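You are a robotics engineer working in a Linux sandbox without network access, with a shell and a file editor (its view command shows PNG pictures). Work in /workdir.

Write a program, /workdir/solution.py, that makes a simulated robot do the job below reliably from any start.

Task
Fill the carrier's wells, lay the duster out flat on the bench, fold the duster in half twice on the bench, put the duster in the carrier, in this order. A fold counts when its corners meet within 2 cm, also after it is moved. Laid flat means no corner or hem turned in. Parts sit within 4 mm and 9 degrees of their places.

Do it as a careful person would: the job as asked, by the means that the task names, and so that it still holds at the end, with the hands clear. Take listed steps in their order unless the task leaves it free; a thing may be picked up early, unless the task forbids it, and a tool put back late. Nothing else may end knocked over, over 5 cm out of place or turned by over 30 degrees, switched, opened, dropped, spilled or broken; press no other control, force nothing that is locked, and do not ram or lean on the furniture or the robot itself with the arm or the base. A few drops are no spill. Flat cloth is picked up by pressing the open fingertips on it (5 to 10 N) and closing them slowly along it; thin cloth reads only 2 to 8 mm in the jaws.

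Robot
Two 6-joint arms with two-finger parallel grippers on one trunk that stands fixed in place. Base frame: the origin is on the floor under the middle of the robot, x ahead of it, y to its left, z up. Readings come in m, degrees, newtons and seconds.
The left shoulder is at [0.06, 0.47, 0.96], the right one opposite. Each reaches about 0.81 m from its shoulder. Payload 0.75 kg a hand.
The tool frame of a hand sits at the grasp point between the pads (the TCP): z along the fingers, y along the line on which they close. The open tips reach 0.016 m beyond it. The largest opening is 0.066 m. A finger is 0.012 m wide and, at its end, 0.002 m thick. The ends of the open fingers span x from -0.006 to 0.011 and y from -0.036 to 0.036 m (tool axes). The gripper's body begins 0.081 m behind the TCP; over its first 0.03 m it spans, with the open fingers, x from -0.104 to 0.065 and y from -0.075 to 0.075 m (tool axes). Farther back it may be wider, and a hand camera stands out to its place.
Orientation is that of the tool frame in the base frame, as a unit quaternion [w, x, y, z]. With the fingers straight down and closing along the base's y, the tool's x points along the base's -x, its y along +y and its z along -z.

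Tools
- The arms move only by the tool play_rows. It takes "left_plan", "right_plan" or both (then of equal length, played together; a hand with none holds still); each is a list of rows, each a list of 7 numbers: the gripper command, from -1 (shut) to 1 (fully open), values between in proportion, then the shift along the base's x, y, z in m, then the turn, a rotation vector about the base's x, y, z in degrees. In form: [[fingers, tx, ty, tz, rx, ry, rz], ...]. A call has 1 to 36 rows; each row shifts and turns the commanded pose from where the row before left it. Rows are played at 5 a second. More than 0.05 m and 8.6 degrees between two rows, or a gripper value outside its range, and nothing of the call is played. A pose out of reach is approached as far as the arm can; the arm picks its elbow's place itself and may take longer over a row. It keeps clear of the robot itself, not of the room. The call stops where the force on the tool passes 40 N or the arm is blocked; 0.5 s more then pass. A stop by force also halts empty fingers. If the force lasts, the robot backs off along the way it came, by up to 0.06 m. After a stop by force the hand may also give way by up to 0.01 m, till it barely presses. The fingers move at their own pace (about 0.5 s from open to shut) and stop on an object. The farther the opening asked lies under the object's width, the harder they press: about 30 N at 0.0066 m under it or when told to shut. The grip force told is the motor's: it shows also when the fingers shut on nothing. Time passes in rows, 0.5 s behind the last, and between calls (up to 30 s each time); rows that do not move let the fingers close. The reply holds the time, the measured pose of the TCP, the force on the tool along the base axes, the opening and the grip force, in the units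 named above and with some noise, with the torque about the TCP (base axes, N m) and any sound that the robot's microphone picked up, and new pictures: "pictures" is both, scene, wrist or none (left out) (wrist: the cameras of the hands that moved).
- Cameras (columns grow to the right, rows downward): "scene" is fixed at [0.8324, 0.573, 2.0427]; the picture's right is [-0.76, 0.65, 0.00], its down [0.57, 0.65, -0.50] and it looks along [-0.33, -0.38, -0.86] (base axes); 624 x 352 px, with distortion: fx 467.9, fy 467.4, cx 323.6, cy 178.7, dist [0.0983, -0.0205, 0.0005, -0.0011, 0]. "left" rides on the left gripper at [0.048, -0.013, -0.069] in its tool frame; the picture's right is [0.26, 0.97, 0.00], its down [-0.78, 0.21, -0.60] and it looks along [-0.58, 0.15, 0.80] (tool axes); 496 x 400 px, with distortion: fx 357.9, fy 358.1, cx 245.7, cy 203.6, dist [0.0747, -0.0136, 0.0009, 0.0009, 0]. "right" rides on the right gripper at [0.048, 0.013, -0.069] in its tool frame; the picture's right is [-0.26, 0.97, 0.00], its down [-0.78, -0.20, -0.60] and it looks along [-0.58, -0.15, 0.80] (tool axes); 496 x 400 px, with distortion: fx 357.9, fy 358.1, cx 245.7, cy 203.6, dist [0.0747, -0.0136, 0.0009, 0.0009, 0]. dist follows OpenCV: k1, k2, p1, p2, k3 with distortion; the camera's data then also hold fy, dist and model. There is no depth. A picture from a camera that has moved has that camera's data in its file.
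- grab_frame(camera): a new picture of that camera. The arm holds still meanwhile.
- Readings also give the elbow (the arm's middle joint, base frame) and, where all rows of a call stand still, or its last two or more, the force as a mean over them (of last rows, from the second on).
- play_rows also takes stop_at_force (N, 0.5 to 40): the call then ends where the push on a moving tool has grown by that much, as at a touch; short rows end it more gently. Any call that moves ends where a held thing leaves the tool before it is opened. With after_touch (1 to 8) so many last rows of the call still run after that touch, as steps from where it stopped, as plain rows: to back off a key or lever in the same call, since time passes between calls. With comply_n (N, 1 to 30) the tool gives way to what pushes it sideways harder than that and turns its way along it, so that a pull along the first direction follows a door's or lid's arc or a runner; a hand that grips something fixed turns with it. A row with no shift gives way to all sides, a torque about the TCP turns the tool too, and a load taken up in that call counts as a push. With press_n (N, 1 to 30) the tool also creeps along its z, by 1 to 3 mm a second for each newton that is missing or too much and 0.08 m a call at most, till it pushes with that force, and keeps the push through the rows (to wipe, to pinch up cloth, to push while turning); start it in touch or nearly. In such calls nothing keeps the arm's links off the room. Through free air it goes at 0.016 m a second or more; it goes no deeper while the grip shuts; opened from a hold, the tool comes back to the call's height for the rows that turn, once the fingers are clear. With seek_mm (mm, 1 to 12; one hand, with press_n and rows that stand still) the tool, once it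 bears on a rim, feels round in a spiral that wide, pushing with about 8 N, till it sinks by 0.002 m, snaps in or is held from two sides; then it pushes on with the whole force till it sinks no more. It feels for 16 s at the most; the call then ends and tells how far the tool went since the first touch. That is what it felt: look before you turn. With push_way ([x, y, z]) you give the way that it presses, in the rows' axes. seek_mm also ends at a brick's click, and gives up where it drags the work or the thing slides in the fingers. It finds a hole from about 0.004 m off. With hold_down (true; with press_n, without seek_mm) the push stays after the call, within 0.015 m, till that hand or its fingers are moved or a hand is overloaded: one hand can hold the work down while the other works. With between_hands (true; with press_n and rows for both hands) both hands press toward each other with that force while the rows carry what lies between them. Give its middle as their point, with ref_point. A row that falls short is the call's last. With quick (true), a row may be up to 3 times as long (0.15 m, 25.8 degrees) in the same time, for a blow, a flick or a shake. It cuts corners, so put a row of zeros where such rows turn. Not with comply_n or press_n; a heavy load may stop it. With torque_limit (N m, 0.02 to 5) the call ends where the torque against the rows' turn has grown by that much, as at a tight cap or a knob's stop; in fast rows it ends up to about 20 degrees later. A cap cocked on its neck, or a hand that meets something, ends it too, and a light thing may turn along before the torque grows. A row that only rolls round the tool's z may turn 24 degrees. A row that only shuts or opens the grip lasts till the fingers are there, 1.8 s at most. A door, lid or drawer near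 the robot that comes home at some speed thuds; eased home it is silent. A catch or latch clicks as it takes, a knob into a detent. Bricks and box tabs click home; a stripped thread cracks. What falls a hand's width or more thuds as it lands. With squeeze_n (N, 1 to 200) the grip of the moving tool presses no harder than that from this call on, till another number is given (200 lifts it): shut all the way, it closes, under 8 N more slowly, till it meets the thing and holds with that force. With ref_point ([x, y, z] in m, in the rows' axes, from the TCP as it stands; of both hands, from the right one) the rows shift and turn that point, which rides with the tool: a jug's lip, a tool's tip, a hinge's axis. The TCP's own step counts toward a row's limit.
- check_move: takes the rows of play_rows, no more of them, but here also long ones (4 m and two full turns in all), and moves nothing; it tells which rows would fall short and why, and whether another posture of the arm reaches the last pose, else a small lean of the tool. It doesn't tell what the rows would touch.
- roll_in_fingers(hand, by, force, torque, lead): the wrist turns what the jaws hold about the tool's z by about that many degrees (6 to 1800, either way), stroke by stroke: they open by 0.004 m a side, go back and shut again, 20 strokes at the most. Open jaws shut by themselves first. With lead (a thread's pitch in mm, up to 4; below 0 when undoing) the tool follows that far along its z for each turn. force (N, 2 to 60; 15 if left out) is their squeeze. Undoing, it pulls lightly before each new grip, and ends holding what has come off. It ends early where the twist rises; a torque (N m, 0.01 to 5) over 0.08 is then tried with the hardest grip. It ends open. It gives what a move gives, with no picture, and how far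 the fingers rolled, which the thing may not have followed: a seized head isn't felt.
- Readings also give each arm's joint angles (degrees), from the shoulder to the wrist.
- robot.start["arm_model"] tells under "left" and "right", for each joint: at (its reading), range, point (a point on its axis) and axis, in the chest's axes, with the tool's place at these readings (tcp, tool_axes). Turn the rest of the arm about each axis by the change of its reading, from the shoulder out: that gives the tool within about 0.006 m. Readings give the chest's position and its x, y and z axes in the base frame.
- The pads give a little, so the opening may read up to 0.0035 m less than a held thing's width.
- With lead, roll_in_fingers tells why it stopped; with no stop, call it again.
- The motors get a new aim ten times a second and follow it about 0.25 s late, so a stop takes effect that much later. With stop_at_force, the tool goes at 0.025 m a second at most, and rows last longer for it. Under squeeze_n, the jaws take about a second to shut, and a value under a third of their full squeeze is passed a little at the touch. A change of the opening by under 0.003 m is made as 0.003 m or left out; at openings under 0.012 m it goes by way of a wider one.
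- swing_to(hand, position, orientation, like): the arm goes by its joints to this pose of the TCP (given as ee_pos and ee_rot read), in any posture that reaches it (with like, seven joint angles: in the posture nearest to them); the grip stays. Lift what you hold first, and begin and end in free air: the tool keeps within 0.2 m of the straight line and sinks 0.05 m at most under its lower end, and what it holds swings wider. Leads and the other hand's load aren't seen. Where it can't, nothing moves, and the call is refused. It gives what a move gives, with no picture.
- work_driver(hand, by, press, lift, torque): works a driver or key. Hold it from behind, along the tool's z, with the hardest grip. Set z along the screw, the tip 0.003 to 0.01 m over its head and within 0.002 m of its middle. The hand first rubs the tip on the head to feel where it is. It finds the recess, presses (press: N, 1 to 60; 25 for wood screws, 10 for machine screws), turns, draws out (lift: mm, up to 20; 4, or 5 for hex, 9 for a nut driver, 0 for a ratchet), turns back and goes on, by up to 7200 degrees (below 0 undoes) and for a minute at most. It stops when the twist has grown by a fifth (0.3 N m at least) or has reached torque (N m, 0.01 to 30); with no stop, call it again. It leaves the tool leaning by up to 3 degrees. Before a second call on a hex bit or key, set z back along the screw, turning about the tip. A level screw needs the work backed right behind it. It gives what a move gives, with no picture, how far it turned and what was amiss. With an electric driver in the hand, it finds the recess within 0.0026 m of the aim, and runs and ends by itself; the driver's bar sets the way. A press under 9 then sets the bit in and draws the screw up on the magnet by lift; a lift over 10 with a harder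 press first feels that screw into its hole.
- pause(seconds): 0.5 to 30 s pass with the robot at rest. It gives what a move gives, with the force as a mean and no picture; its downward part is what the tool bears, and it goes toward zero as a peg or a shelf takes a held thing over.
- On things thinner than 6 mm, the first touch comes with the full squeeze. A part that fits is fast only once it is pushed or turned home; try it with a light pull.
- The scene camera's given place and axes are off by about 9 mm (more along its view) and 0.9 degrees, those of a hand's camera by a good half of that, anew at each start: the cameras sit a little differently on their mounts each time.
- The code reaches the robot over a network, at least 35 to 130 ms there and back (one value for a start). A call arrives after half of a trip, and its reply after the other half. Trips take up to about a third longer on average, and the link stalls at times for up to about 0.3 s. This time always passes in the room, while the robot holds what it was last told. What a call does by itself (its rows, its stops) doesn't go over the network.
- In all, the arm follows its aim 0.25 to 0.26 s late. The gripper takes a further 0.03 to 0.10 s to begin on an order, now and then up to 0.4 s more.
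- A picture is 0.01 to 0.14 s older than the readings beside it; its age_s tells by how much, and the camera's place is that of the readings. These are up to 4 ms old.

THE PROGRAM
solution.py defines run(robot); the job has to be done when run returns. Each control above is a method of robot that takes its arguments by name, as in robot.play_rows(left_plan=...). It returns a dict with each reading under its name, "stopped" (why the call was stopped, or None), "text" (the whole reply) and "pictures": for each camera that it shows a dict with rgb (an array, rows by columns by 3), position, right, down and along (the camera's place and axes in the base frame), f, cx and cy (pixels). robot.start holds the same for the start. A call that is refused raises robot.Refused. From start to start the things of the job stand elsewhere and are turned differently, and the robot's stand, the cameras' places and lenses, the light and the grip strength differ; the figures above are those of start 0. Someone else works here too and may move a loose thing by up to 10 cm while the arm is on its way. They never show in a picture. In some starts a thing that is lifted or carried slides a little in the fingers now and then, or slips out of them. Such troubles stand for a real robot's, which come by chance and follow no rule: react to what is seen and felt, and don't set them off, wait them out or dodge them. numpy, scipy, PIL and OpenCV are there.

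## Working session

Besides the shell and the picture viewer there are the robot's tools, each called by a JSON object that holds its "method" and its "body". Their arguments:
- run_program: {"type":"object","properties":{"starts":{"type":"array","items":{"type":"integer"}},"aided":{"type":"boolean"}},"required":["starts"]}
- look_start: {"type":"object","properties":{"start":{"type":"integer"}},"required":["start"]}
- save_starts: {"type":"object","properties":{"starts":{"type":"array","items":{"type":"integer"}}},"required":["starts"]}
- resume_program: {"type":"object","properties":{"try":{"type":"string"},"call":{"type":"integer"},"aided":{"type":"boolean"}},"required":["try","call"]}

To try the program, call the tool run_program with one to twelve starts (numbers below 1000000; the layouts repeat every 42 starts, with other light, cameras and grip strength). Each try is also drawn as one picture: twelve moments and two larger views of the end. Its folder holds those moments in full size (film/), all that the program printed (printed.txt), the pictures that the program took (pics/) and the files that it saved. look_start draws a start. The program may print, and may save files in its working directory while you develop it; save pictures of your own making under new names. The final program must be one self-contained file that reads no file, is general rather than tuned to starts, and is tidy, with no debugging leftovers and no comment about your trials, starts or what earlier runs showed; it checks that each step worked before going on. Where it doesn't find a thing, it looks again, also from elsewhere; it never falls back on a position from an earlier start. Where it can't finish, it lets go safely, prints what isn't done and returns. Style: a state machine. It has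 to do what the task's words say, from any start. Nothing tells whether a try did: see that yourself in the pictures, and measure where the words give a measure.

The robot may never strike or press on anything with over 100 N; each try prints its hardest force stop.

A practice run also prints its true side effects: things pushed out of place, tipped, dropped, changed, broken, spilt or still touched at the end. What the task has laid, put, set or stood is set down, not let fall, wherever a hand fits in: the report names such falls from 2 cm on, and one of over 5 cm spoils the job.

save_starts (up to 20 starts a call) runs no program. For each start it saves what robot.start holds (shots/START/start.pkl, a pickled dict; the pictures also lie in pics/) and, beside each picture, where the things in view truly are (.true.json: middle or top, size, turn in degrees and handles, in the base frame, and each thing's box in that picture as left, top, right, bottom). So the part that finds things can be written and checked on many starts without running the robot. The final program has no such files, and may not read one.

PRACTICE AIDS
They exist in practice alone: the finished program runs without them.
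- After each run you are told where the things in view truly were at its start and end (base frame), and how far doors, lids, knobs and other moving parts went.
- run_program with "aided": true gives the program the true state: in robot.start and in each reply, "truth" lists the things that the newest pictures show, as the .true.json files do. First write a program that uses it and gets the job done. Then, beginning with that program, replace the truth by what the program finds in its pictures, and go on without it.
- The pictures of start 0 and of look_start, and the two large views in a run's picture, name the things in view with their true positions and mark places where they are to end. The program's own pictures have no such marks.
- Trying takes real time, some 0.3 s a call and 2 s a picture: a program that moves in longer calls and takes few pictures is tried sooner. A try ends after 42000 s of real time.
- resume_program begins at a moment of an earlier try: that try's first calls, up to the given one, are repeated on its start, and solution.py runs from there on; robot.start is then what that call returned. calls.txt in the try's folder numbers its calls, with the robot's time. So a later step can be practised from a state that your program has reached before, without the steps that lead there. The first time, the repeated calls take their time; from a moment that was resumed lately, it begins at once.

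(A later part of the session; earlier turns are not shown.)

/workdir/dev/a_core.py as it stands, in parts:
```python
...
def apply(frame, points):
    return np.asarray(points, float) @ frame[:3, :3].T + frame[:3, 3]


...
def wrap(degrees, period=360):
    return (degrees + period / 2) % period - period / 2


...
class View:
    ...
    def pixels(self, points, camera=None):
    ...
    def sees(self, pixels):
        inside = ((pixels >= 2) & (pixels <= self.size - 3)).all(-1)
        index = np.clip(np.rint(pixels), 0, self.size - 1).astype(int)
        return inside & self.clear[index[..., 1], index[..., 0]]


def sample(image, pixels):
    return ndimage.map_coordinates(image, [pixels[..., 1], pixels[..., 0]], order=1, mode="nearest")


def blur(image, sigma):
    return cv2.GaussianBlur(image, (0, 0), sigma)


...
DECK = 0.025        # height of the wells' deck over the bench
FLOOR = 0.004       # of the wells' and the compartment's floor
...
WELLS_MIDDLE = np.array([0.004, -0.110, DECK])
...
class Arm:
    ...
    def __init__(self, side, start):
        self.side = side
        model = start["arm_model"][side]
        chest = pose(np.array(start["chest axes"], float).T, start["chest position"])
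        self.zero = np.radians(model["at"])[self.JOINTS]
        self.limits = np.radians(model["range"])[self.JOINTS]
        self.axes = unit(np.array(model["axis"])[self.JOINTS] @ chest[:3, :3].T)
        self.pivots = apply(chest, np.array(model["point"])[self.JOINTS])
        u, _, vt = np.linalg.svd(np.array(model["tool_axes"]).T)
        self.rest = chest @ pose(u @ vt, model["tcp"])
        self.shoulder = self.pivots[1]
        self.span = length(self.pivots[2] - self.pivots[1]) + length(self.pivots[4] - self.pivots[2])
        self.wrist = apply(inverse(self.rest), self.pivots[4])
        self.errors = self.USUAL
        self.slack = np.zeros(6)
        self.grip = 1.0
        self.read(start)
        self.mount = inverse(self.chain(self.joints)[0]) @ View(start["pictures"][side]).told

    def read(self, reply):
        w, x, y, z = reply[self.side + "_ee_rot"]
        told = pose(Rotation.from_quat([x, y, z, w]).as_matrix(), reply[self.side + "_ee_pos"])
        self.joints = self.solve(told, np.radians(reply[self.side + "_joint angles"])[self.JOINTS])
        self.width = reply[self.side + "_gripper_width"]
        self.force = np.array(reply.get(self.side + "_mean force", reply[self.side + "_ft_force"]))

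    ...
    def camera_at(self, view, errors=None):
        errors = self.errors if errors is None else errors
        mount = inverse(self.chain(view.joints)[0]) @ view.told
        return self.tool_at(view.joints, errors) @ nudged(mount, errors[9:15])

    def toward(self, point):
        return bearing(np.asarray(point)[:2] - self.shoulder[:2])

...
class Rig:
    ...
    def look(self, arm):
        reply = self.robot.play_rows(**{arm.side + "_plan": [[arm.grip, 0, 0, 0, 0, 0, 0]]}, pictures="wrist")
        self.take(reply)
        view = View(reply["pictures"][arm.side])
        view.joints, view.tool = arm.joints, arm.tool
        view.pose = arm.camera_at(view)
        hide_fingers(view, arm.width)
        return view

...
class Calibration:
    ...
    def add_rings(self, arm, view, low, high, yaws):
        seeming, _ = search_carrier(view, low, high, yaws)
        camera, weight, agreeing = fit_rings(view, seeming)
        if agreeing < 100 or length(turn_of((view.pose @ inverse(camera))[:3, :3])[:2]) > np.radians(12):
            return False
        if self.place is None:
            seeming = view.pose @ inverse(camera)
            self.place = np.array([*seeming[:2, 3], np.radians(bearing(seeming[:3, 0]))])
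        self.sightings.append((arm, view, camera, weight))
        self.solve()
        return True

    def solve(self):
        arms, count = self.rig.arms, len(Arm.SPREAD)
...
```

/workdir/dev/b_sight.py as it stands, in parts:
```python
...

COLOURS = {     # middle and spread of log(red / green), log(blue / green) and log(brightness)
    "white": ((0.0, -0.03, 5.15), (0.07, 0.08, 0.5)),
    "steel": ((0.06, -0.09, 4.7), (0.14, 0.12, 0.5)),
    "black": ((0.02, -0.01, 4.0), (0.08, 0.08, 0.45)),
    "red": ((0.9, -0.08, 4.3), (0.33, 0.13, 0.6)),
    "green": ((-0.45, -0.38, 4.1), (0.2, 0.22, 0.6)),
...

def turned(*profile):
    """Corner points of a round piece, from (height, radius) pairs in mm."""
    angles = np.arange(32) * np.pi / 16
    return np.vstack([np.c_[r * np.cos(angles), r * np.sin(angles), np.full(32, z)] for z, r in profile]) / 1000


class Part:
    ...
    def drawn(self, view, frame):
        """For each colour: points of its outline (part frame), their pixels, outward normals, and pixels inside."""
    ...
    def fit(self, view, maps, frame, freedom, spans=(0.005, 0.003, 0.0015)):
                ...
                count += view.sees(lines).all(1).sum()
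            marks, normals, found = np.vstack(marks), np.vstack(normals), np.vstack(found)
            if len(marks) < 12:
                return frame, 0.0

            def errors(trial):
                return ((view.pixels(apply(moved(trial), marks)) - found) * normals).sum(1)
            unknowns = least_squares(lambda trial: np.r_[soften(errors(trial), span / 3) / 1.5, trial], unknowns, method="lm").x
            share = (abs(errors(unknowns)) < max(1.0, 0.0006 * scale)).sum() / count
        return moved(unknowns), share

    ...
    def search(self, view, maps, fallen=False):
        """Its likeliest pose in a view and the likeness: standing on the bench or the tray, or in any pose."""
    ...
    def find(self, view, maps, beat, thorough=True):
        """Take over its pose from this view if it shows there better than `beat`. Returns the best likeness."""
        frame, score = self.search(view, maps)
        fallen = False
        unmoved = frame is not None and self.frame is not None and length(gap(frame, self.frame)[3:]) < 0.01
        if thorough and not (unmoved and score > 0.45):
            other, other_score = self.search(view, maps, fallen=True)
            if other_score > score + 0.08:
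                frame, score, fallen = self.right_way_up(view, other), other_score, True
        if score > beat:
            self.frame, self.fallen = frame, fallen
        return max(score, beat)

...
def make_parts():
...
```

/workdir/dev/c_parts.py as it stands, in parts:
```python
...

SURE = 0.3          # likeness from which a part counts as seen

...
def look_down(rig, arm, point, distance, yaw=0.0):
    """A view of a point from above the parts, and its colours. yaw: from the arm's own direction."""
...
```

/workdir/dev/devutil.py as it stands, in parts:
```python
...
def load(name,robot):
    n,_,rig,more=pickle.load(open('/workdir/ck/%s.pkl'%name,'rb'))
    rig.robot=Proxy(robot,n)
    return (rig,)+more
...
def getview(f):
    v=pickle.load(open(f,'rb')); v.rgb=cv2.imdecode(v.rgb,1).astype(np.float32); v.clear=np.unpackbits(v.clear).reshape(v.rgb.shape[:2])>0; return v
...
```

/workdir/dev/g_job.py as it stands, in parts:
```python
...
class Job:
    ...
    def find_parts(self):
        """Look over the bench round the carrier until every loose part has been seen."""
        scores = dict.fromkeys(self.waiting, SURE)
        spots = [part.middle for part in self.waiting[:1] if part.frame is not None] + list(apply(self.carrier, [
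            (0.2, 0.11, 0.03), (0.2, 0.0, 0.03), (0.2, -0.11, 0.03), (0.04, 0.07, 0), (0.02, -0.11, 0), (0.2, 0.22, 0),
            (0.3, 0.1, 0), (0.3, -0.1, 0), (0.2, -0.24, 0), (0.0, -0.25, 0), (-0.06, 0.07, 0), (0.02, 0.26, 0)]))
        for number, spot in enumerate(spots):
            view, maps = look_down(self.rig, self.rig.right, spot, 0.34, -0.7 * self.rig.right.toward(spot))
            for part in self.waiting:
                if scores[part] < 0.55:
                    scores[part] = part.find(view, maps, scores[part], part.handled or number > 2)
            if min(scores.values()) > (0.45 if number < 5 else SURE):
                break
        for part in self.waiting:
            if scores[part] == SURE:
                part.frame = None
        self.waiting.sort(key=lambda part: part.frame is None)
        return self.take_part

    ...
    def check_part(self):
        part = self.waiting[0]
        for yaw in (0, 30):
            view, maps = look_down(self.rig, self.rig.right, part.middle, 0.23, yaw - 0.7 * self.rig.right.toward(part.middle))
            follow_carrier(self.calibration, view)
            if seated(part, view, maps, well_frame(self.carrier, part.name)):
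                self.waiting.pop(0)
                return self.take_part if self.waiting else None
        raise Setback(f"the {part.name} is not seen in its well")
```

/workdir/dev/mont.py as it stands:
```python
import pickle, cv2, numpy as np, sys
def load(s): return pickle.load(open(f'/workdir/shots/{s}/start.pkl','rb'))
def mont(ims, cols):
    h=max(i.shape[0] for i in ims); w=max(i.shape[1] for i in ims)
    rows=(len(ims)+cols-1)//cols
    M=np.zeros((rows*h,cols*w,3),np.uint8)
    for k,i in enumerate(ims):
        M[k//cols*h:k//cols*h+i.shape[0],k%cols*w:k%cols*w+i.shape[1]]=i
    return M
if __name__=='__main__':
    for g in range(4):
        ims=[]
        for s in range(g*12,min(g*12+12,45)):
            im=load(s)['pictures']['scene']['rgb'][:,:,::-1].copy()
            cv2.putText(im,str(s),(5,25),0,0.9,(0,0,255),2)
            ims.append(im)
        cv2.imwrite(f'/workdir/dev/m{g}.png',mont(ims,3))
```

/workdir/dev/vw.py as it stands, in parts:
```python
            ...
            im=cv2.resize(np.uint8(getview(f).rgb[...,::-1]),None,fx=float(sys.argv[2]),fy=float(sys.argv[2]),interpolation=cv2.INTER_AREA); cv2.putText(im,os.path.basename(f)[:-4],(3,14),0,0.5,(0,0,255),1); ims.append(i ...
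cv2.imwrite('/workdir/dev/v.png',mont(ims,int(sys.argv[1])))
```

```bash
cd /workdir && for d in runs/06[0-4]_*; do echo -n "$d:$(ls $d/pics | grep -c png) "; done; ls runs/062_start32/pics | head -30 | tr '\n' ' '; cat runs/062_start32/pics/$(ls runs/062_start32/pics | grep json | sed -n 5p); ls shots | tr '\n' ' '
```

```text
runs/060_start32:5 runs/061_start32:6 runs/062_start32:28 runs/063_start0:105 runs/063_start2:93 runs/063_start3:83 runs/063_start32:86 runs/063_start4:149 runs/063_start6:60 runs/063_start7:88 runs/063_start9:90 runs/064_start0:87 runs/064_start6:117 044_scene.json 044_scene.png 046_right.json 046_right.png 049_right.json 049_right.png 051_right.json 051_right.png 054_right.json 054_right.png 064_right.json 064_right.png 067_right.json 067_right.png 076_right.json 076_right.png 079_right.json 079_right.png 086_right.json 086_right.png 090_right.json 090_right.png 101_right.json 101_right.png 104_right.json 104_right.png 111_right.json 111_right.png 114_right.json 114_right.png {"position": [0.5426, -0.4211, 0.9543], "right": [-0.7306, 0.6795, 0.0677], "down": [0.5725, 0.5555, 0.603], "along": [0.3721, 0.4793, -0.7949], "f": 357.9, "cx": 245.7, "cy": 203.6, "fy": 358.1, "dist": [0.0747, -0.0136, 0.0009, 0.0009, 0], "model": "radial", "age_s": 0.042}0 1 10 11 12 13 14 15 16 17 18 19 2 20 21 22 23 24 25 26 27 28 29 3 30 31 32 33 34 35 36 37 38 39 4 40 41 42 43 44 5 6 7 8 84 9 
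```

```bash
cd /workdir && cat > dev/t32.py <<'E'
import sys,glob,re,json; sys.path.insert(0,'/workdir/dev')
from devutil import *
from b_sight import *
from mont import mont
ims=[]
for d in sorted(glob.glob('/workdir/runs/063_*')):
    H=np.zeros((180,100)); 
    fs=sorted(glob.glob(d+'/pics/*right.png'))
    for f in fs[2:60]:
        rgb=blur(cv2.imread(f)[...,::-1].astype(np.float32),1.2)
        flat=np.abs(rgb-blur(rgb,2.5)).max(2)<2.5
        rgb=rgb[flat]+12; m=rgb.mean(1); a=(rgb[:,0]-(rgb[:,1]+rgb[:,2])/2)/m; b=(rgb[:,1]-rgb[:,2])*0.866/m
        H=H+np.histogram2d(np.degrees(np.arctan2(b,a))%360,np.hypot(a,b),[180,100],[[0,360],[0,2]])[0]
    im=cv2.applyColorMap(np.uint8(np.clip(np.log1p(np.roll(H,20,0).T)*25,0,255)),cv2.COLORMAP_JET); im=cv2.resize(im,None,fx=4,fy=2.5,interpolation=0)
    for h in range(0,320,30): cv2.putText(im,str(h),((h+40)*2-8,245),0,0.35,(255,255,255),1)
    for s in (0.5,1,1.5): cv2.putText(im,str(s),(0,int(s*125)),0,0.35,(255,255,255),1)
    cv2.putText(im,d[-7:],(620,200),0,0.5,(255,255,255),1)
    ims.append(im)
cv2.imwrite('/workdir/dev/v.png',mont(ims,2))
E
time python3 dev/t32.py
```

```text
real	0m16.465s
user	0m14.517s
sys	0m1.184s
```

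View /workdir/dev/v.png

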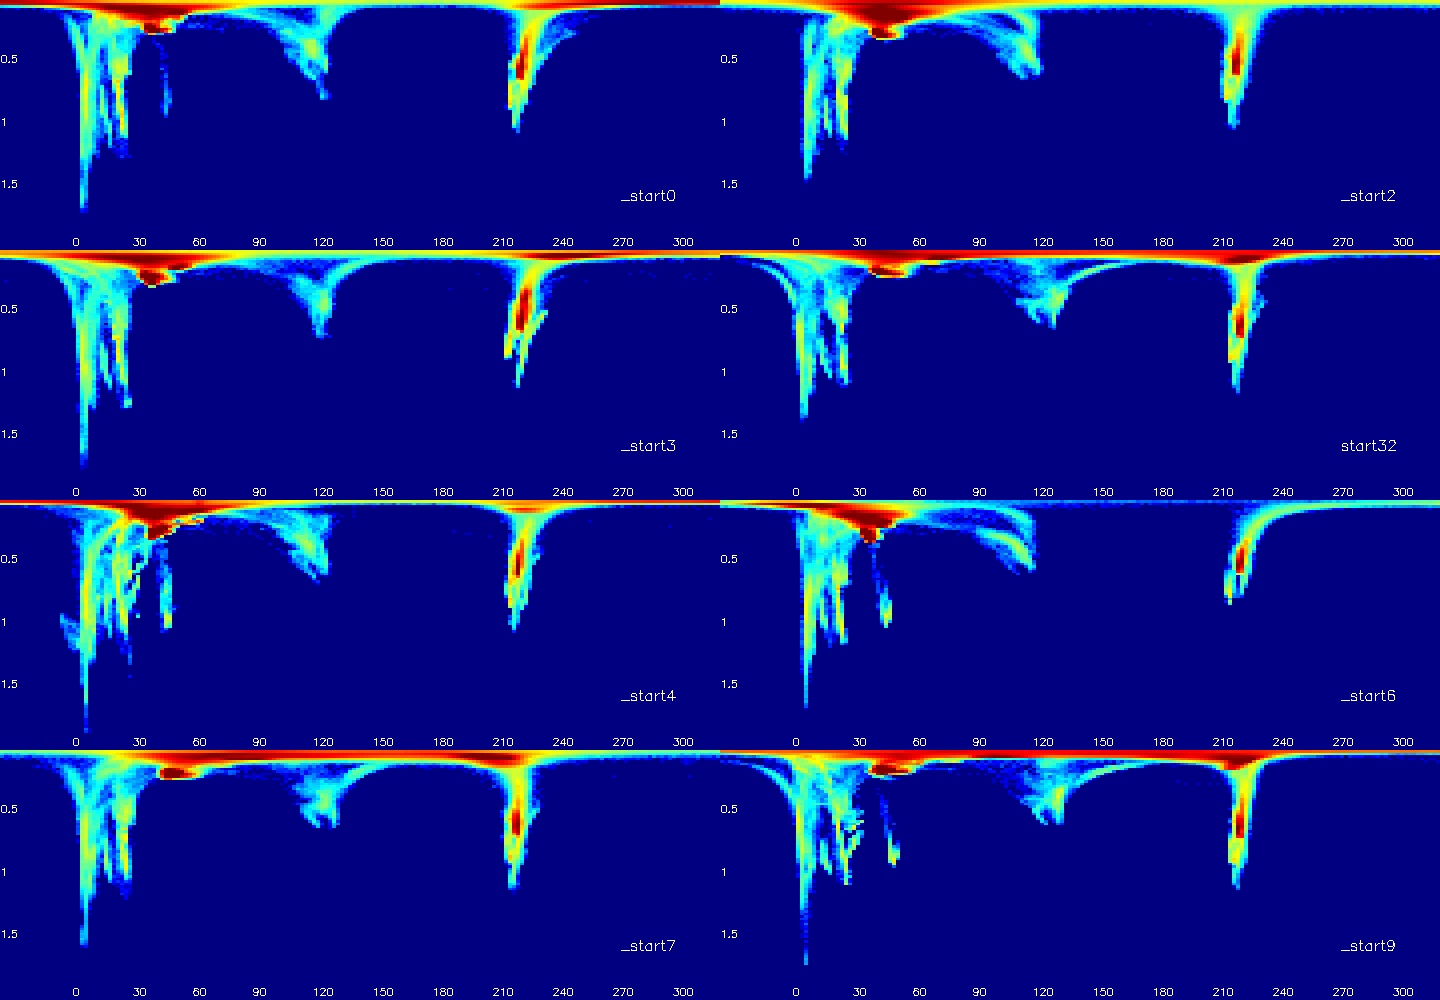

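```bash
cd /workdir && cat > dev/t33.py <<'E'
import sys,glob,re,json; sys.path.insert(0,'/workdir/dev')
from devutil import *
from b_sight import *
import b_sight
lab=pickle.load(open('/workdir/ck/labels.pkl','rb'))
gain={}
for S in ('0','6'):
    n,_,rig,(cal,)=pickle.load(open('/workdir/ck/filled_%s.pkl'%S,'rb'))
    pts=apply(cal.carrier,[(x,y,FLOOR) for x in np.linspace(-0.07,0.07,10) for y in np.linspace(0,0.13,10)])
    pts2=apply(cal.carrier,[(x,y,DECK) for x in np.linspace(-0.1,0.1,15) for y in np.linspace(-0.17,-0.05,15)])
    for side in 'rl':
        L=[]
        for f in sorted(glob.glob('/workdir/runs/064_start%s/views/*_%s.pkl'%(S,side)))[1:8]:
            v=getview(f); arm=rig.right if side=='r' else rig.left; v.pose=arm.camera_at(v); o=[]
            for P in (pts,pts2):
                px=v.pixels(P); px=px[v.sees(px)]
                c=np.median(np.stack([sample(blur(v.rgb,1.5)[...,k],px) for k in range(3)],-1),0) if len(px) else np.ones(3); o+= [*(c/c.mean()),c.mean()]
            print(S,side,np.round(o,3)); L.append(o[4:7])
        gain[S,side]=1/np.median(L,0)
parts={p.name:p for p in make_parts()}; st={}
for f,name,fr,s,l in lab:
    v=getview(f); S=f.split('start')[1][0]; rgb=blur(v.rgb,0.8)*gain[S,'r']+12
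    for col,(_,rim,nm,inner) in parts[name].drawn(v,fr).items():
        inner=inner[v.sees(inner)]
        c=np.stack([sample(rgb[...,k],inner) for k in range(3)],-1); m=c.mean(1)
        st.setdefault((col,name,S),[]).append(np.c_[(c[:,0]-(c[:,1]+c[:,2])/2)/m,(c[:,1]-c[:,2])*.866/m,np.log(m)])
for k in sorted(st):
    t=np.vstack(st[k]); P=lambda x:np.percentile(x,[8,50,92]).round(2)
    print(k,'hue',P(wrap(np.degrees(np.arctan2(t[:,1],t[:,0]))-120)+120),'sat',P(np.hypot(t[:,0],t[:,1])),'L',P(t[:,2]),'a',P(t[:,0]),'b',P(t[:,1]))
print([(f[-10:-6],n[:4],round(s,2),round(l,2)) for f,n,fr,s,l in lab][:60])
E
time python3 dev/t33.py
```

```text
0 r [1. 1. 1. 1. 1. 1. 1. 1.]
0 r [ 1.006  0.987  1.007 59.815  0.998  0.988  1.014 64.277]
0 r [ 0.997  0.986  1.017 62.426  0.999  0.986  1.016 67.265]
0 r [ 1.022  0.991  0.986 82.48   1.016  0.978  1.006 69.566]
0 r [ 1.008  0.987  1.005 76.184  1.01   0.989  1.001 77.423]
0 r [ 0.999  0.984  1.017 68.385  1.009  0.98   1.011 74.36 ]
0 r [ 1.008  0.987  1.005 72.738  1.013  0.988  0.999 77.105]
0 l [ 0.976  1.006  1.017 56.862  1.017  0.988  0.995 63.242]
0 l [ 0.964  1.014  1.022 42.664  1.005  0.984  1.011 54.956]
0 l [ 0.986  1.006  1.008 65.223  1.012  0.989  0.998 66.677]
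0 l [ 0.985  1.008  1.007 62.416  0.999  1.004  0.997 67.95 ]
0 l [ 0.97   1.008  1.022 51.002  0.986  1.005  1.008 63.224]
6 r [1. 1. 1. 1. 1. 1. 1. 1.]
6 r [ 1.026  0.988  0.986 72.346  1.     1.     1.     1.   ]
6 r [ 1.024  0.989  0.986 67.006  1.028  0.988  0.984 70.511]
6 r [ 1.028  0.989  0.983 73.207  1.04   0.983  0.977 70.984]
6 r [ 1.032  0.987  0.981 98.377  1.038  0.982  0.98  76.156]
6 r [ 1.03   0.987  0.983 80.682  1.027  0.987  0.986 89.236]
6 r [ 1.03   0.99   0.98  74.968  1.031  0.988  0.981 79.828]
6 l [ 0.972  0.996  1.033 62.504  0.994  0.988  1.018 67.363]
6 l [ 0.967  0.994  1.039 55.467  0.998  0.981  1.022 65.757]
6 l [ 0.981  0.994  1.025 73.351  0.99   0.985  1.025 72.594]
6 l [ 0.983  0.989  1.029 62.975  1.008  1.001  0.992 66.008]
6 l [ 0.969  0.995  1.036 56.435  0.988  0.986  1.026 66.69 ]
('black', 'dusting brush', '0') hue [19.22 28.13 35.05] sat [0.06 0.09 0.16] L [3.36 3.73 4.19] a [0.06 0.08 0.14] b [0.02 0.04 0.08]
('black', 'dusting brush', '6') hue [23.48 30.18 36.16] sat [0.08 0.14 0.25] L [3.47 3.85 4.32] a [0.07 0.11 0.21] b [0.04 0.07 0.13]
('blue', 'screen spray', '0') hue [214.5  216.32 218.64] sat [0.4  0.65 0.82] L [3.97 4.31 4.73] a [-0.67 -0.52 -0.31] b [-0.47 -0.38 -0.25]
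('blue', 'screen spray', '6') hue [213.81 216.89 219.34] sat [0.42 0.59 0.73] L [3.97 4.32 4.89] a [-0.61 -0.47 -0.31] b [-0.41 -0.35 -0.26]
('brown', 'dusting brush', '0') hue [18.19 23.49 24.96] sat [0.28 0.47 0.58] L [3.43 3.69 4.15] a [0.26 0.43 0.53] b [0.1  0.18 0.24]
('brown', 'dusting brush', '6') hue [18.26 23.21 25.14] sat [0.25 0.49 0.62] L [3.57 3.86 4.37] a [0.24 0.46 0.57] b [0.08 0.19 0.25]
('green', 'solder dispenser', '0') hue [ 96.29 113.39 119.54] sat [0.15 0.35 0.55] L [3.6  3.93 4.44] a [-0.25 -0.14 -0.02] b [0.14 0.32 0.5 ]
('green', 'solder dispenser', '6') hue [ 87.68 107.97 114.36] sat [0.13 0.31 0.51] L [3.7  4.02 4.65] a [-0.19 -0.1   0.01] b [0.12 0.3  0.46]
('navy', 'heat paste', '0') hue [220.54 222.67 225.2 ] sat [0.23 0.48 0.75] L [3.6  3.89 4.15] a [-0.56 -0.36 -0.17] b [-0.5  -0.32 -0.16]
('navy', 'heat paste', '6') hue [219.91 222.5  226.37] sat [0.2  0.41 0.68] L [3.49 3.91 4.24] a [-0.51 -0.31 -0.14] b [-0.44 -0.28 -0.14]
('orange', 'fuse pack', '0') hue [20.71 21.66 23.83] sat [0.63 0.88 1.16] L [3.76 4.17 4.99] a [0.59 0.82 1.06] b [0.23 0.32 0.47]
('orange', 'fuse pack', '6') hue [18.1  20.89 22.91] sat [0.58 0.89 1.11] L [3.88 4.2  5.09] a [0.55 0.84 1.02] b [0.18 0.31 0.42]
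('red', 'contact cleaner', '0') hue [ 0.87  3.43 13.25] sat [0.24 0.79 1.29] L [3.62 4.07 4.57] a [0.24 0.79 1.29] b [0.01 0.04 0.1 ]
('red', 'contact cleaner', '6') hue [ 2.94  5.98 12.46] sat [0.39 0.76 1.23] L [3.71 4.15 4.61] a [0.38 0.75 1.23] b [0.04 0.08 0.13]
('steel', 'dusting brush', '0') hue [19.69 32.18 39.2 ] sat [0.12 0.2  0.55] L [4.05 4.29 4.5 ] a [0.1  0.17 0.52] b [0.07 0.12 0.19]
('steel', 'dusting brush', '6') hue [19.1  33.35 38.1 ] sat [0.14 0.23 0.54] L [4.19 4.45 4.69] a [0.11 0.19 0.51] b [0.07 0.13 0.18]
('white', 'contact cleaner', '0') hue [38.22 45.51 49.19] sat [0.06 0.08 0.11] L [4.61 5.18 5.37] a [0.05 0.05 0.07] b [0.04 0.05 0.08]
('white', 'contact cleaner', '6') hue [37.01 42.51 46.79] sat [0.06 0.08 0.17] L [4.6  5.21 5.44] a [0.04 0.06 0.13] b [0.04 0.06 0.11]
('white', 'heat paste', '0') hue [40.81 45.5  47.92] sat [0.07 0.08 0.11] L [4.61 5.09 5.18] a [0.05 0.06 0.08] b [0.05 0.06 0.08]
('white', 'heat paste', '6') hue [38.85 43.13 45.68] sat [0.08 0.09 0.16] L [4.61 5.11 5.2 ] a [0.06 0.07 0.12] b [0.06 0.06 0.11]
('white', 'screen spray', '0') hue [18.65 39.62 66.96] sat [0.02 0.05 0.12] L [4.18 4.7  5.1 ] a [0.01 0.03 0.1 ] b [-0.    0.03  0.07]
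('white', 'screen spray', '6') hue [22.49 37.74 45.35] sat [0.05 0.09 0.15] L [4.3  4.73 5.14] a [0.04 0.07 0.13] b [0.03 0.05 0.09]
('white', 'solder dispenser', '0') hue [38.54 43.76 49.84] sat [0.07 0.08 0.12] L [4.6  5.17 5.34] a [0.05 0.06 0.09] b [0.05 0.06 0.09]
('white', 'solder dispenser', '6') hue [38.22 42.08 45.5 ] sat [0.08 0.09 0.16] L [4.59 5.26 5.32] a [0.06 0.07 0.12] b [0.05 0.06 0.11]
[('/020', 'heat', np.float64(0.64), np.float32(0.74)), ('/040', 'heat', np.float64(0.62), np.float32(0.74)), ('/042', 'heat', np.float64(0.66), np.float32(0.77)), ('/045', 'heat', np.float64(0.51), np.float32(0.66)), ('/036', 'cont', np.float64(0.68), np.float32(0.72)), ('/038', 'cont', np.float64(0.62), np.float32(0.67)), ('/065', 'cont', np.float64(0.63), np.float32(0.69)), ('/088', 'cont', np.float64(0.38), np.float32(0.58)), ('/138', 'cont', np.float64(0.37), np.float32(0.53)), ('/159', 'cont', np.float64(0.38), np.float32(0.51)), ('/040', 'scre', np.float64(0.47), np.float32(0.68)), ('/063', 'scre', np.float64(0.58), np.float32(0.69)), ('/088', 'scre', np.float64(0.49), np.float32(0.7)), ('/090', 'scre', np.float64(0.61), np.float32(0.77)), ('/113', 'scre', np.float64(0.56), np.float32(0.72)), ('/138', 'scre', np.float64(0.43), np.float32(0.6)), ('/189', 'scre', np.float64(0.55), np.float32(0.81)), ('/036', 'dust', np.float64(0.54), np.float32(0.61)), ('/115', 'dust', np.float64(0.52), np.float32(0.59)), ('/020', 'sold', np.float64(0.58), np.float32(0.68)), ('/038', 'sold', np.float64(0.53), np.float32(0.67)), ('/040', 'sold', np.float64(0.47), np.float32(0.62)), ('/063', 'sold', np.float64(0.58), np.float32(0.66)), ('/065', 'sold', np.float64(0.51), np.float32(0.69)), ('/113', 'sold', np.float64(0.57), np.float32(0.67)), ('/138', 'sold', np.float64(0.56), np.float32(0.65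)), ('/140', 'sold', np.float64(0.56), np.float32(0.65)), ('/036', 'fuse', np.float64(0.48), np.float32(0.64)), ('/115', 'fuse', np.float64(0.61), np.float32(0.69)), ('/161', 'fuse', np.float64(0.48), np.float32(0.53)), ('/193', 'fuse', np.float64(0.4), np.float32(0.42)), ('/020', 'heat', np.float64(0.4), np.float32(0.63)), ('/022', 'heat', np.float64(0.41), np.float32(0.63)), ('/042', 'heat', np.float64(0.43), np.float32(0.62)), ('/046', 'heat', np.float64(0.38), np.float32(0.59)), ('/050', 'heat', np.float64(0.42), np.float32(0.64)), ('/038', 'cont', np.float64(0.5), np.float32(0.6)), ('/040', 'cont', np.float64(0.42), np.float32(0.54)), ('/044', 'cont', np.float64(0.37), np.float32(0.48)), ('/046', 'cont', np.float64(0.36), np.float32(0.43)), ('/074', 'cont', np.float64(0.46), np.float32(0.59)), ('/077', 'cont', np.float64(0.41), np.float32(0.55)), ('/095', 'scre', np.float64(0.46), np.float32(0.61)), ('/115', 'scre', np.float64(0.38), np.float32(0.58)), ('/038', 'dust', np.float64(0.39), np.float32(0.49)), ('/048', 'dust', np.float64(0.46), np.float32(0.53)), ('/117', 'dust', np.float64(0.47), np.float32(0.55)), ('/140', 'sold', np.float64(0.38), np.float32(0.53)), ('/077', 'fuse', np.float64(0.36), np.float32(0.46)), ('/117', 'fuse', np.float64(0.46), np.float32(0.61)), ('/161', 'fuse', np.float64(0.43), np.float32(0.53)), ('/164', 'fuse', np.float64(0.39), np.float32(0.47))]
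real	0m1.369s
user	0m1.187s
sys	0m0.193s
```

```bash
cd /workdir && python3 - <<'E'
import re
s=open('dev/b_sight.py').read()
a=s.index('COLOURS = {'); b=s.index('def turned')
s=s[:a]+'''COLOURS = {     # hue and its spread (degrees), range of the saturation, range of the brightness
    "white": (43, 6, (0.0, 0.12), (85, 280)),
    "steel": (32, 8, (0.05, 0.35), (58, 190)),
    "black": (28, 6, (0.0, 0.16), (15, 70)),
    "red": (4.5, 3, (0.38, 2.0), (30, 170)),
    "green": (114, 8, (0.2, 1.0), (30, 150)),
    "blue": (216, 2, (0.4, 1.3), (52, 190)),
    "navy": (222, 2, (0.22, 1.2), (28, 90)),
    "orange": (21.5, 2, (0.56, 1.4), (42, 220)),
    "brown": (23, 2, (0.29, 0.66), (26, 88)),
}


def colour_traits(view):
    """Each pixel's tint, as a complex number (angle: hue, size: saturation), and its brightness."""
    rgb = blur(view.rgb, 0.8) + 12
    brightness = rgb.mean(2)
    return rgb @ np.complex64(np.exp(2j * np.pi * np.arange(3) / 3)) / brightness, brightness


def colour_maps(view):
    """For each colour, how well each pixel matches it (0 to 1)."""
    tint, brightness = colour_traits(view)
    maps = {}
    for name, (hue, spread, saturations, brightnesses) in COLOURS.items():
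        own = tint * np.complex64(np.exp(-1j * np.radians(hue)))
        nearest = np.clip(own.real, *saturations)
        misfit = ((own.imag / (0.035 + np.float32(np.radians(spread)) * nearest)) ** 2
                  + ((own.real - nearest) / (0.03 + 0.08 * nearest)) ** 2
                  + ((brightness / np.clip(brightness, *brightnesses) - 1) / 0.2) ** 2)
        maps[name] = 1 / (1 + misfit ** 2 / 4)
    return maps


'''+s[b:]
s=s.replace("max(1.0, 0.0006 * scale)","max(1.3, 0.0008 * scale)")
open('dev/b_sight.py','w').write(s)
s=open('dev/a_core.py').read()
s=s.replace("""        self.grip = 1.0
        self.read(start)""","""        self.grip = 1.0
        self.balance = np.ones(3, np.float32)       # of its camera's colours
        self.read(start)""")
s=s.replace("""        view.joints, view.tool = arm.joints, arm.tool
""","""        view.rgb, view.joints, view.tool = view.rgb * arm.balance, arm.joints, arm.tool
""")
s=s.replace("""        self.sightings.append((arm, view, camera, weight))
""","""        self.sightings.append((arm, view, camera, weight))
        deck = view.pixels(WELLS_MIDDLE + [(x, y, 0) for x in np.linspace(-0.1, 0.1, 20) for y in np.linspace(-0.06, 0.06, 12)], camera)
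        grey = np.float32([np.median(sample(blur(view.rgb[..., k], 1.5), deck[view.sees(deck)])) for k in range(3)])
        arm.balance = arm.balance * (grey.mean() / grey) ** 0.5
""")
open('dev/a_core.py','w').write(s)
E
cat > dev/t34.py <<'E'
import sys,glob,re; sys.path.insert(0,'/workdir/dev')
from devutil import *
from b_sight import *
for S,g in (('0',[1.005,0.987,1.008]),('6',[1.03,0.987,0.983])):
    res={}
    for f in sorted(glob.glob('/workdir/runs/064_start%s/views/*_r.pkl'%S))[8:52]:
        v=getview(f)
        if v.width<0.06: continue
        v.rgb=v.rgb/np.float32(g); m=colour_maps(v)
        for p in make_parts():
            fr,s=p.search(v,m)
            if s>0.15: res.setdefault(p.name,[]).append('%s:%.2f(%.2f %.2f)'%(f[-9:-6],s,*fr[:2,3]))
    for k in res: print(S,k,' '.join(res[k]))
E
time python3 dev/t34.py
```

```text
0 heat paste 020:0.87(0.62 -0.34) 038:0.41(0.61 -0.34) 040:0.83(0.61 -0.34) 042:0.81(0.61 -0.34) 045:0.69(0.61 -0.34) 063:0.45(0.43 -0.34) 138:0.42(0.43 -0.34) 159:0.42(0.43 -0.33) 195:0.48(0.43 -0.34) 199:0.17(0.43 -0.33)
0 contact cleaner 020:0.30(0.60 -0.14) 036:0.88(0.60 -0.15) 038:0.91(0.60 -0.15) 040:0.20(0.60 -0.15) 065:0.87(0.60 -0.15) 088:0.53(0.50 -0.33) 113:0.47(0.50 -0.33) 138:0.54(0.50 -0.33) 159:0.55(0.50 -0.33) 195:0.51(0.50 -0.33)
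0 screen spray 020:0.47(0.61 -0.27) 038:0.51(0.61 -0.28) 040:0.84(0.61 -0.28) 042:0.48(0.61 -0.27) 045:0.22(0.61 -0.27) 063:0.88(0.61 -0.27) 088:0.84(0.61 -0.27) 090:0.87(0.61 -0.28) 113:0.73(0.50 -0.27) 138:0.64(0.50 -0.27) 140:0.24(0.50 -0.27) 159:0.50(0.49 -0.27) 185:0.22(0.49 -0.27) 189:0.66(0.50 -0.27) 191:0.20(0.49 -0.27) 195:0.59(0.50 -0.27) 199:0.27(0.49 -0.27) 203:0.66(0.50 -0.27)
0 solder dispenser 020:0.88(0.61 -0.21) 038:0.84(0.60 -0.21) 040:0.81(0.60 -0.21) 063:0.87(0.61 -0.21) 065:0.65(0.61 -0.21) 090:0.39(0.60 -0.21) 113:0.87(0.60 -0.21) 138:0.87(0.60 -0.21) 140:0.88(0.60 -0.21) 159:0.46(0.36 -0.28) 185:0.45(0.36 -0.28) 195:0.42(0.36 -0.28) 199:0.43(0.36 -0.28)
0 fuse pack 020:0.24(0.37 -0.34) 036:0.74(0.59 -0.08) 038:0.38(0.58 -0.09) 040:0.26(0.58 -0.09) 065:0.37(0.59 -0.09) 115:0.74(0.60 -0.08) 138:0.16(0.36 -0.33) 159:0.26(0.59 -0.09) 161:0.73(0.60 -0.08) 183:0.89(0.41 -0.13) 185:0.90(0.41 -0.13) 193:0.93(0.41 -0.13) 195:0.34(0.41 -0.13) 197:0.87(0.41 -0.13) 199:0.91(0.41 -0.13)
0 dusting brush 036:0.76(0.59 -0.02) 038:0.40(0.59 -0.02) 115:0.78(0.59 -0.02) 138:0.47(0.43 -0.28) 159:0.42(0.43 -0.27) 193:0.18(0.43 -0.27) 195:0.47(0.43 -0.28)
6 heat paste 020:0.76(0.59 -0.40) 022:0.75(0.59 -0.40) 040:0.42(0.59 -0.41) 042:0.79(0.59 -0.41) 046:0.81(0.59 -0.40) 050:0.74(0.59 -0.40) 053:0.70(0.59 -0.40) 072:0.49(0.38 -0.39) 138:0.43(0.38 -0.39) 159:0.45(0.38 -0.39) 195:0.46(0.38 -0.39)
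6 screen spray 020:0.68(0.60 -0.33) 022:0.26(0.59 -0.33) 038:0.16(0.60 -0.34) 040:0.76(0.60 -0.34) 042:0.69(0.60 -0.34) 044:0.33(0.60 -0.34) 046:0.63(0.59 -0.34) 050:0.31(0.60 -0.34) 072:0.74(0.60 -0.34) 093:0.76(0.60 -0.34) 095:0.83(0.60 -0.34) 115:0.66(0.46 -0.33) 138:0.58(0.46 -0.33) 159:0.36(0.46 -0.33) 189:0.37(0.46 -0.33) 191:0.26(0.46 -0.33) 195:0.35(0.46 -0.33)
6 contact cleaner 022:0.35(0.59 -0.20) 038:0.83(0.60 -0.21) 040:0.80(0.60 -0.21) 044:0.74(0.60 -0.21) 046:0.69(0.59 -0.21) 048:0.16(0.60 -0.21) 074:0.79(0.60 -0.21) 077:0.60(0.60 -0.21) 093:0.49(0.45 -0.39) 115:0.40(0.45 -0.39) 138:0.55(0.45 -0.39) 159:0.52(0.45 -0.39) 195:0.49(0.45 -0.39)
6 solder dispenser 022:0.71(0.59 -0.27) 040:0.64(0.60 -0.28) 042:0.39(0.59 -0.27) 044:0.75(0.60 -0.27) 046:0.62(0.60 -0.27) 050:0.29(0.59 -0.27) 072:0.68(0.60 -0.27) 074:0.53(0.60 -0.28) 077:0.20(0.60 -0.28) 095:0.41(0.60 -0.27) 115:0.71(0.60 -0.27) 138:0.67(0.60 -0.27) 140:0.75(0.60 -0.28) 159:0.47(0.32 -0.32) 185:0.45(0.32 -0.32) 193:0.21(0.32 -0.32) 195:0.44(0.32 -0.32)
6 fuse pack 022:0.27(0.31 -0.38) 038:0.60(0.60 -0.15) 040:0.22(0.58 -0.15) 044:0.68(0.60 -0.14) 048:0.31(0.59 -0.14) 072:0.19(0.30 -0.38) 074:0.31(0.59 -0.15) 077:0.25(0.59 -0.14) 117:0.67(0.60 -0.15) 140:0.22(0.59 -0.15) 159:0.46(0.59 -0.15) 161:0.68(0.60 -0.15) 164:0.71(0.60 -0.15) 183:0.80(0.39 -0.18) 185:0.84(0.39 -0.18) 193:0.88(0.39 -0.18) 195:0.43(0.39 -0.18)
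6 dusting brush 038:0.66(0.60 -0.09) 040:0.23(0.60 -0.09) 044:0.54(0.60 -0.08) 048:0.70(0.60 -0.09) 117:0.72(0.60 -0.09) 138:0.46(0.39 -0.33) 159:0.42(0.39 -0.33) 185:0.40(0.39 -0.33) 193:0.47(0.39 -0.33) 195:0.48(0.39 -0.33)
real	0m18.425s
user	0m17.872s
sys	0m0.075s
```

```bash
cd /workdir && python3 - <<'E'
s=open('dev/b_sight.py').read()
s=s.replace("unmoved and score > 0.45","unmoved and score > 0.6")
open('dev/b_sight.py','w').write(s)
s=open('dev/c_parts.py').read()
s=s.replace("SURE = 0.3 ","SURE = 0.33")
open('dev/c_parts.py','w').write(s)
s=open('dev/g_job.py').read()
s=s.replace("scores[part] < 0.55","scores[part] < 0.68").replace("(0.45 if number < 5","(0.55 if number < 5")
s=s.replace("""        for yaw in (0, 30):
            view, maps = look_down(self.rig, self.rig.right, part.middle, 0.23, yaw - 0.7 * self.rig.right.toward(part.middle))
""","""        spot = 0.6 * part.middle + 0.4 * apply(self.carrier, WELLS_MIDDLE)
        for yaw in (0, 30):
            view, maps = look_down(self.rig, self.rig.right, spot, 0.26, yaw - 0.7 * self.rig.right.toward(spot))
""")
open('dev/g_job.py','w').write(s)
E
```

```text
(no output)
```

{"method": "run_program", "body": {"starts": [0,34,13,32], "aided": true}}

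```text
start 0: the program ran to its end; ended at 328 s after 211 calls; force stops 0; side effects: none; picture: runs/065_start0/film.png
truly, at the start (base frame, m): screen spray middle [0.606, -0.273, 0.796], turned -85.0 degrees; contact cleaner middle [0.595, -0.143, 0.791], turned -85.0 degrees; dusting brush middle [0.585, -0.019, 0.784], turned -85.0 degrees; heat paste middle [0.612, -0.338, 0.767], turned -85.0 degrees; solder dispenser middle [0.601, -0.208, 0.775], turned -85.0 degrees; fuse pack middle [0.59, -0.079, 0.77], turned -85.0 degrees; duster middle [0.475, 0.264, 0.761], its own corners [[0.448, 0.268, 0.741], [0.4, 0.195, 0.761], [0.602, 0.248, 0.741], [0.502, 0.373, 0.742]], 24% lying open; bench top [0.594, -0.098, 0.74], turned -85.0 degrees; carrier top [0.409, -0.129, 0.744], turned -85.0 degrees; folded blue t-shirt middle [0.522, -0.591, 0.769], turned -84.0 degrees; folded blue t-shirt middle [0.529, -0.597, 0.749], turned -87.0 degrees
truly, at the end (base frame, m): screen spray middle [0.495, -0.266, 0.796], turned -140.0 degrees; contact cleaner middle [0.5, -0.329, 0.791], turned -100.0 degrees; dusting brush middle [0.426, -0.272, 0.784], turned -49.0 degrees; heat paste middle [0.433, -0.335, 0.767], turned -52.0 degrees; solder dispenser middle [0.356, -0.279, 0.775], turned -80.0 degrees; fuse pack middle [0.56, -0.076, 0.761], turned -86.0 degrees; duster middle [0.475, 0.264, 0.761], its own corners [[0.448, 0.268, 0.741], [0.4, 0.195, 0.761], [0.602, 0.248, 0.741], [0.502, 0.373, 0.742]], 24% lying open; bench top [0.594, -0.098, 0.74], turned -85.0 degrees; carrier top [0.41, -0.128, 0.744], turned -85.0 degrees; blue plug middle [0.261, 0.661, 0.746], turned -85.0 degrees; blue lead middle [0.391, 0.671, 0.743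]; folded blue t-shirt middle [0.522, -0.591, 0.769], turned -84.0 degrees; white plug middle [0.253, 0.716, 0.746], turned -85.0 degrees; folded blue t-shirt middle [0.529, -0.597, 0.749], turned -87.0 degrees; white lead middle [0.387, 0.726, 0.743]; yellow plug middle [0.257, 0.771, 0.746], turned -85.0 degrees
211 CHECKPOINT filled_0 try 065_start0 call 211

start 34: the program ran to its end; ended at 298 s after 204 calls; force stops 0; side effects: none; picture: runs/065_start34/film.png
truly, at the start (base frame, m): screen spray middle [0.625, -0.432, 0.796], turned -89.0 degrees; contact cleaner middle [0.622, -0.302, 0.791], turned -89.0 degrees; dusting brush middle [0.619, -0.177, 0.784], turned -89.0 degrees; heat paste middle [0.627, -0.497, 0.767], turned -89.0 degrees; solder dispenser middle [0.623, -0.367, 0.775], turned -89.0 degrees; fuse pack middle [0.62, -0.237, 0.77], turned -89.0 degrees; duster middle [0.515, 0.101, 0.761], its own corners [[0.489, 0.107, 0.741], [0.437, 0.036, 0.761], [0.641, 0.078, 0.741], [0.549, 0.207, 0.742]], 24% lying open; carrier top [0.427, -0.288, 0.744], turned -88.0 degrees; house-call carrier middle [0.428, -0.353, 0.757], turned -88.0 degrees; long steel tray middle [0.623, -0.337, 0.746], turned -89.0 degrees
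truly, at the end (base frame, m): screen spray middle [0.504, -0.431, 0.796], turned -138.0 degrees; contact cleaner middle [0.505, -0.493, 0.791], turned -107.0 degrees; dusting brush middle [0.435, -0.433, 0.784], turned -87.0 degrees; heat paste middle [0.437, -0.495, 0.767], turned 173.0 degrees; solder dispenser middle [0.364, -0.435, 0.775], turned -86.0 degrees; fuse pack middle [0.366, -0.498, 0.77], turned -89.0 degrees; duster middle [0.515, 0.101, 0.761], its own corners [[0.489, 0.107, 0.741], [0.437, 0.036, 0.761], [0.641, 0.078, 0.741], [0.549, 0.207, 0.742]], 24% lying open; bench top [0.614, -0.268, 0.74], turned -88.0 degrees; carrier top [0.427, -0.288, 0.744], turned -88.0 degrees; blue plug middle [0.324, 0.51, 0.746], turned -88.0 degrees; white plug middle [0.32, 0.564, 0.746], turned -88.0 degrees; house-call carrier middle [0.429, -0.353, 0.757], turned -88.0 degrees; blue lead middle [0.455, 0.512, 0.743]; folded blue t-shirt middle [0.514, -0.755, 0.769], turned -87.0 degrees; folded blue t-shirt middle [0.52, -0.762, 0.749], turned -90.0 degrees; long steel tray middle [0.623, -0.337, 0.746], turned -89.0 degrees
204 CHECKPOINT filled_34 try 065_start34 call 204

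start 13: the program ran to its end; ended at 290 s after 188 calls; force stops 0; side effects: none; picture: runs/065_start13/film.png
truly, at the start (base frame, m): screen spray middle [0.601, -0.429, 0.796], turned -87.0 degrees; contact cleaner middle [0.593, -0.299, 0.791], turned -87.0 degrees; dusting brush middle [0.585, -0.174, 0.784], turned -87.0 degrees; heat paste middle [0.605, -0.494, 0.767], turned -87.0 degrees; solder dispenser middle [0.597, -0.364, 0.775], turned -87.0 degrees; fuse pack middle [0.589, -0.234, 0.77], turned -87.0 degrees; duster middle [0.482, 0.097, 0.761], its own corners [[0.456, 0.102, 0.741], [0.404, 0.032, 0.761], [0.609, 0.074, 0.741], [0.515, 0.204, 0.742]], 24% lying open; bench top [0.582, -0.272, 0.74], turned -88.0 degrees; carrier top [0.395, -0.292, 0.744], turned -88.0 degrees; house-call carrier middle [0.397, -0.357, 0.757], turned -88.0 degrees; long steel tray middle [0.595, -0.334, 0.746], turned -87.0 degrees
truly, at the end (base frame, m): screen spray middle [0.473, -0.434, 0.796], turned -135.0 degrees; contact cleaner middle [0.475, -0.498, 0.791], turned -103.0 degrees; dusting brush middle [0.404, -0.436, 0.784], turned -144.0 degrees; heat paste middle [0.407, -0.499, 0.767], turned 175.0 degrees; solder dispenser middle [0.335, -0.439, 0.775], turned -95.0 degrees; fuse pack middle [0.336, -0.502, 0.77], turned -88.0 degrees; duster middle [0.482, 0.097, 0.761], its own corners [[0.456, 0.102, 0.741], [0.404, 0.032, 0.761], [0.609, 0.074, 0.741], [0.515, 0.204, 0.742]], 24% lying open; bench top [0.582, -0.272, 0.74], turned -88.0 degrees; carrier top [0.396, -0.292, 0.744], turned -88.0 degrees; blue plug middle [0.29, 0.505, 0.746], turned -88.0 degrees; white plug middle [0.285, 0.56, 0.746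], turned -88.0 degrees; yellow plug middle [0.292, 0.615, 0.746], turned -88.0 degrees; house-call carrier middle [0.398, -0.357, 0.757], turned -88.0 degrees; blue lead middle [0.421, 0.507, 0.743]; white lead middle [0.419, 0.562, 0.743]; yellow lead middle [0.417, 0.618, 0.743]
188 CHECKPOINT filled_13 try 065_start13 call 188

start 32: the program ran to its end; ended at 352 s after 209 calls; force stops 0; side effects: none; picture: runs/065_start32/film.png
truly, at the start (base frame, m): screen spray middle [0.593, -0.278, 0.796], turned -91.0 degrees; contact cleaner middle [0.596, -0.148, 0.791], turned -91.0 degrees; dusting brush middle [0.598, -0.023, 0.784], turned -91.0 degrees; heat paste middle [0.592, -0.343, 0.767], turned -91.0 degrees; solder dispenser middle [0.594, -0.213, 0.775], turned -91.0 degrees; fuse pack middle [0.597, -0.083, 0.77], turned -91.0 degrees; duster middle [0.523, 0.249, 0.761], its own corners [[0.498, 0.258, 0.741], [0.439, 0.193, 0.761], [0.647, 0.215, 0.741], [0.566, 0.353, 0.742]], 24% lying open; carrier top [0.399, -0.129, 0.744], turned -94.0 degrees; house-call carrier middle [0.394, -0.194, 0.757], turned -94.0 degrees; long steel tray middle [0.595, -0.183, 0.746], turned -91.0 degrees
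truly, at the end (base frame, m): screen spray middle [0.459, -0.282, 0.796], turned -45.0 degrees; contact cleaner middle [0.455, -0.345, 0.791], turned -109.0 degrees; dusting brush middle [0.391, -0.28, 0.784], turned -155.0 degrees; heat paste middle [0.387, -0.342, 0.767], turned -84.0 degrees; solder dispenser middle [0.32, -0.275, 0.775], turned -76.0 degrees; fuse pack middle [0.316, -0.339, 0.77], turned -93.0 degrees; duster middle [0.523, 0.249, 0.761], its own corners [[0.498, 0.258, 0.741], [0.439, 0.193, 0.761], [0.647, 0.215, 0.741], [0.566, 0.353, 0.742]], 24% lying open; bench top [0.587, -0.127, 0.74], turned -94.0 degrees; carrier top [0.395, -0.134, 0.744], turned -93.0 degrees; folded blue t-shirt middle [0.442, -0.602, 0.769], turned -93.0 degrees; folded blue t-shirt middle [0.448, -0.61, 0.749], turned -95.0 degrees; blue plug middle [0.371, 0.674, 0.746], turned -94.0 degrees; white plug middle [0.371, 0.73, 0.746], turned -94.0 degrees; blue lead middle [0.502, 0.664, 0.743]; yellow plug middle [0.383, 0.784, 0.746], turned -94.0 degrees; white lead middle [0.505, 0.719, 0.743]
209 CHECKPOINT filled_32 try 065_start32 call 209
```

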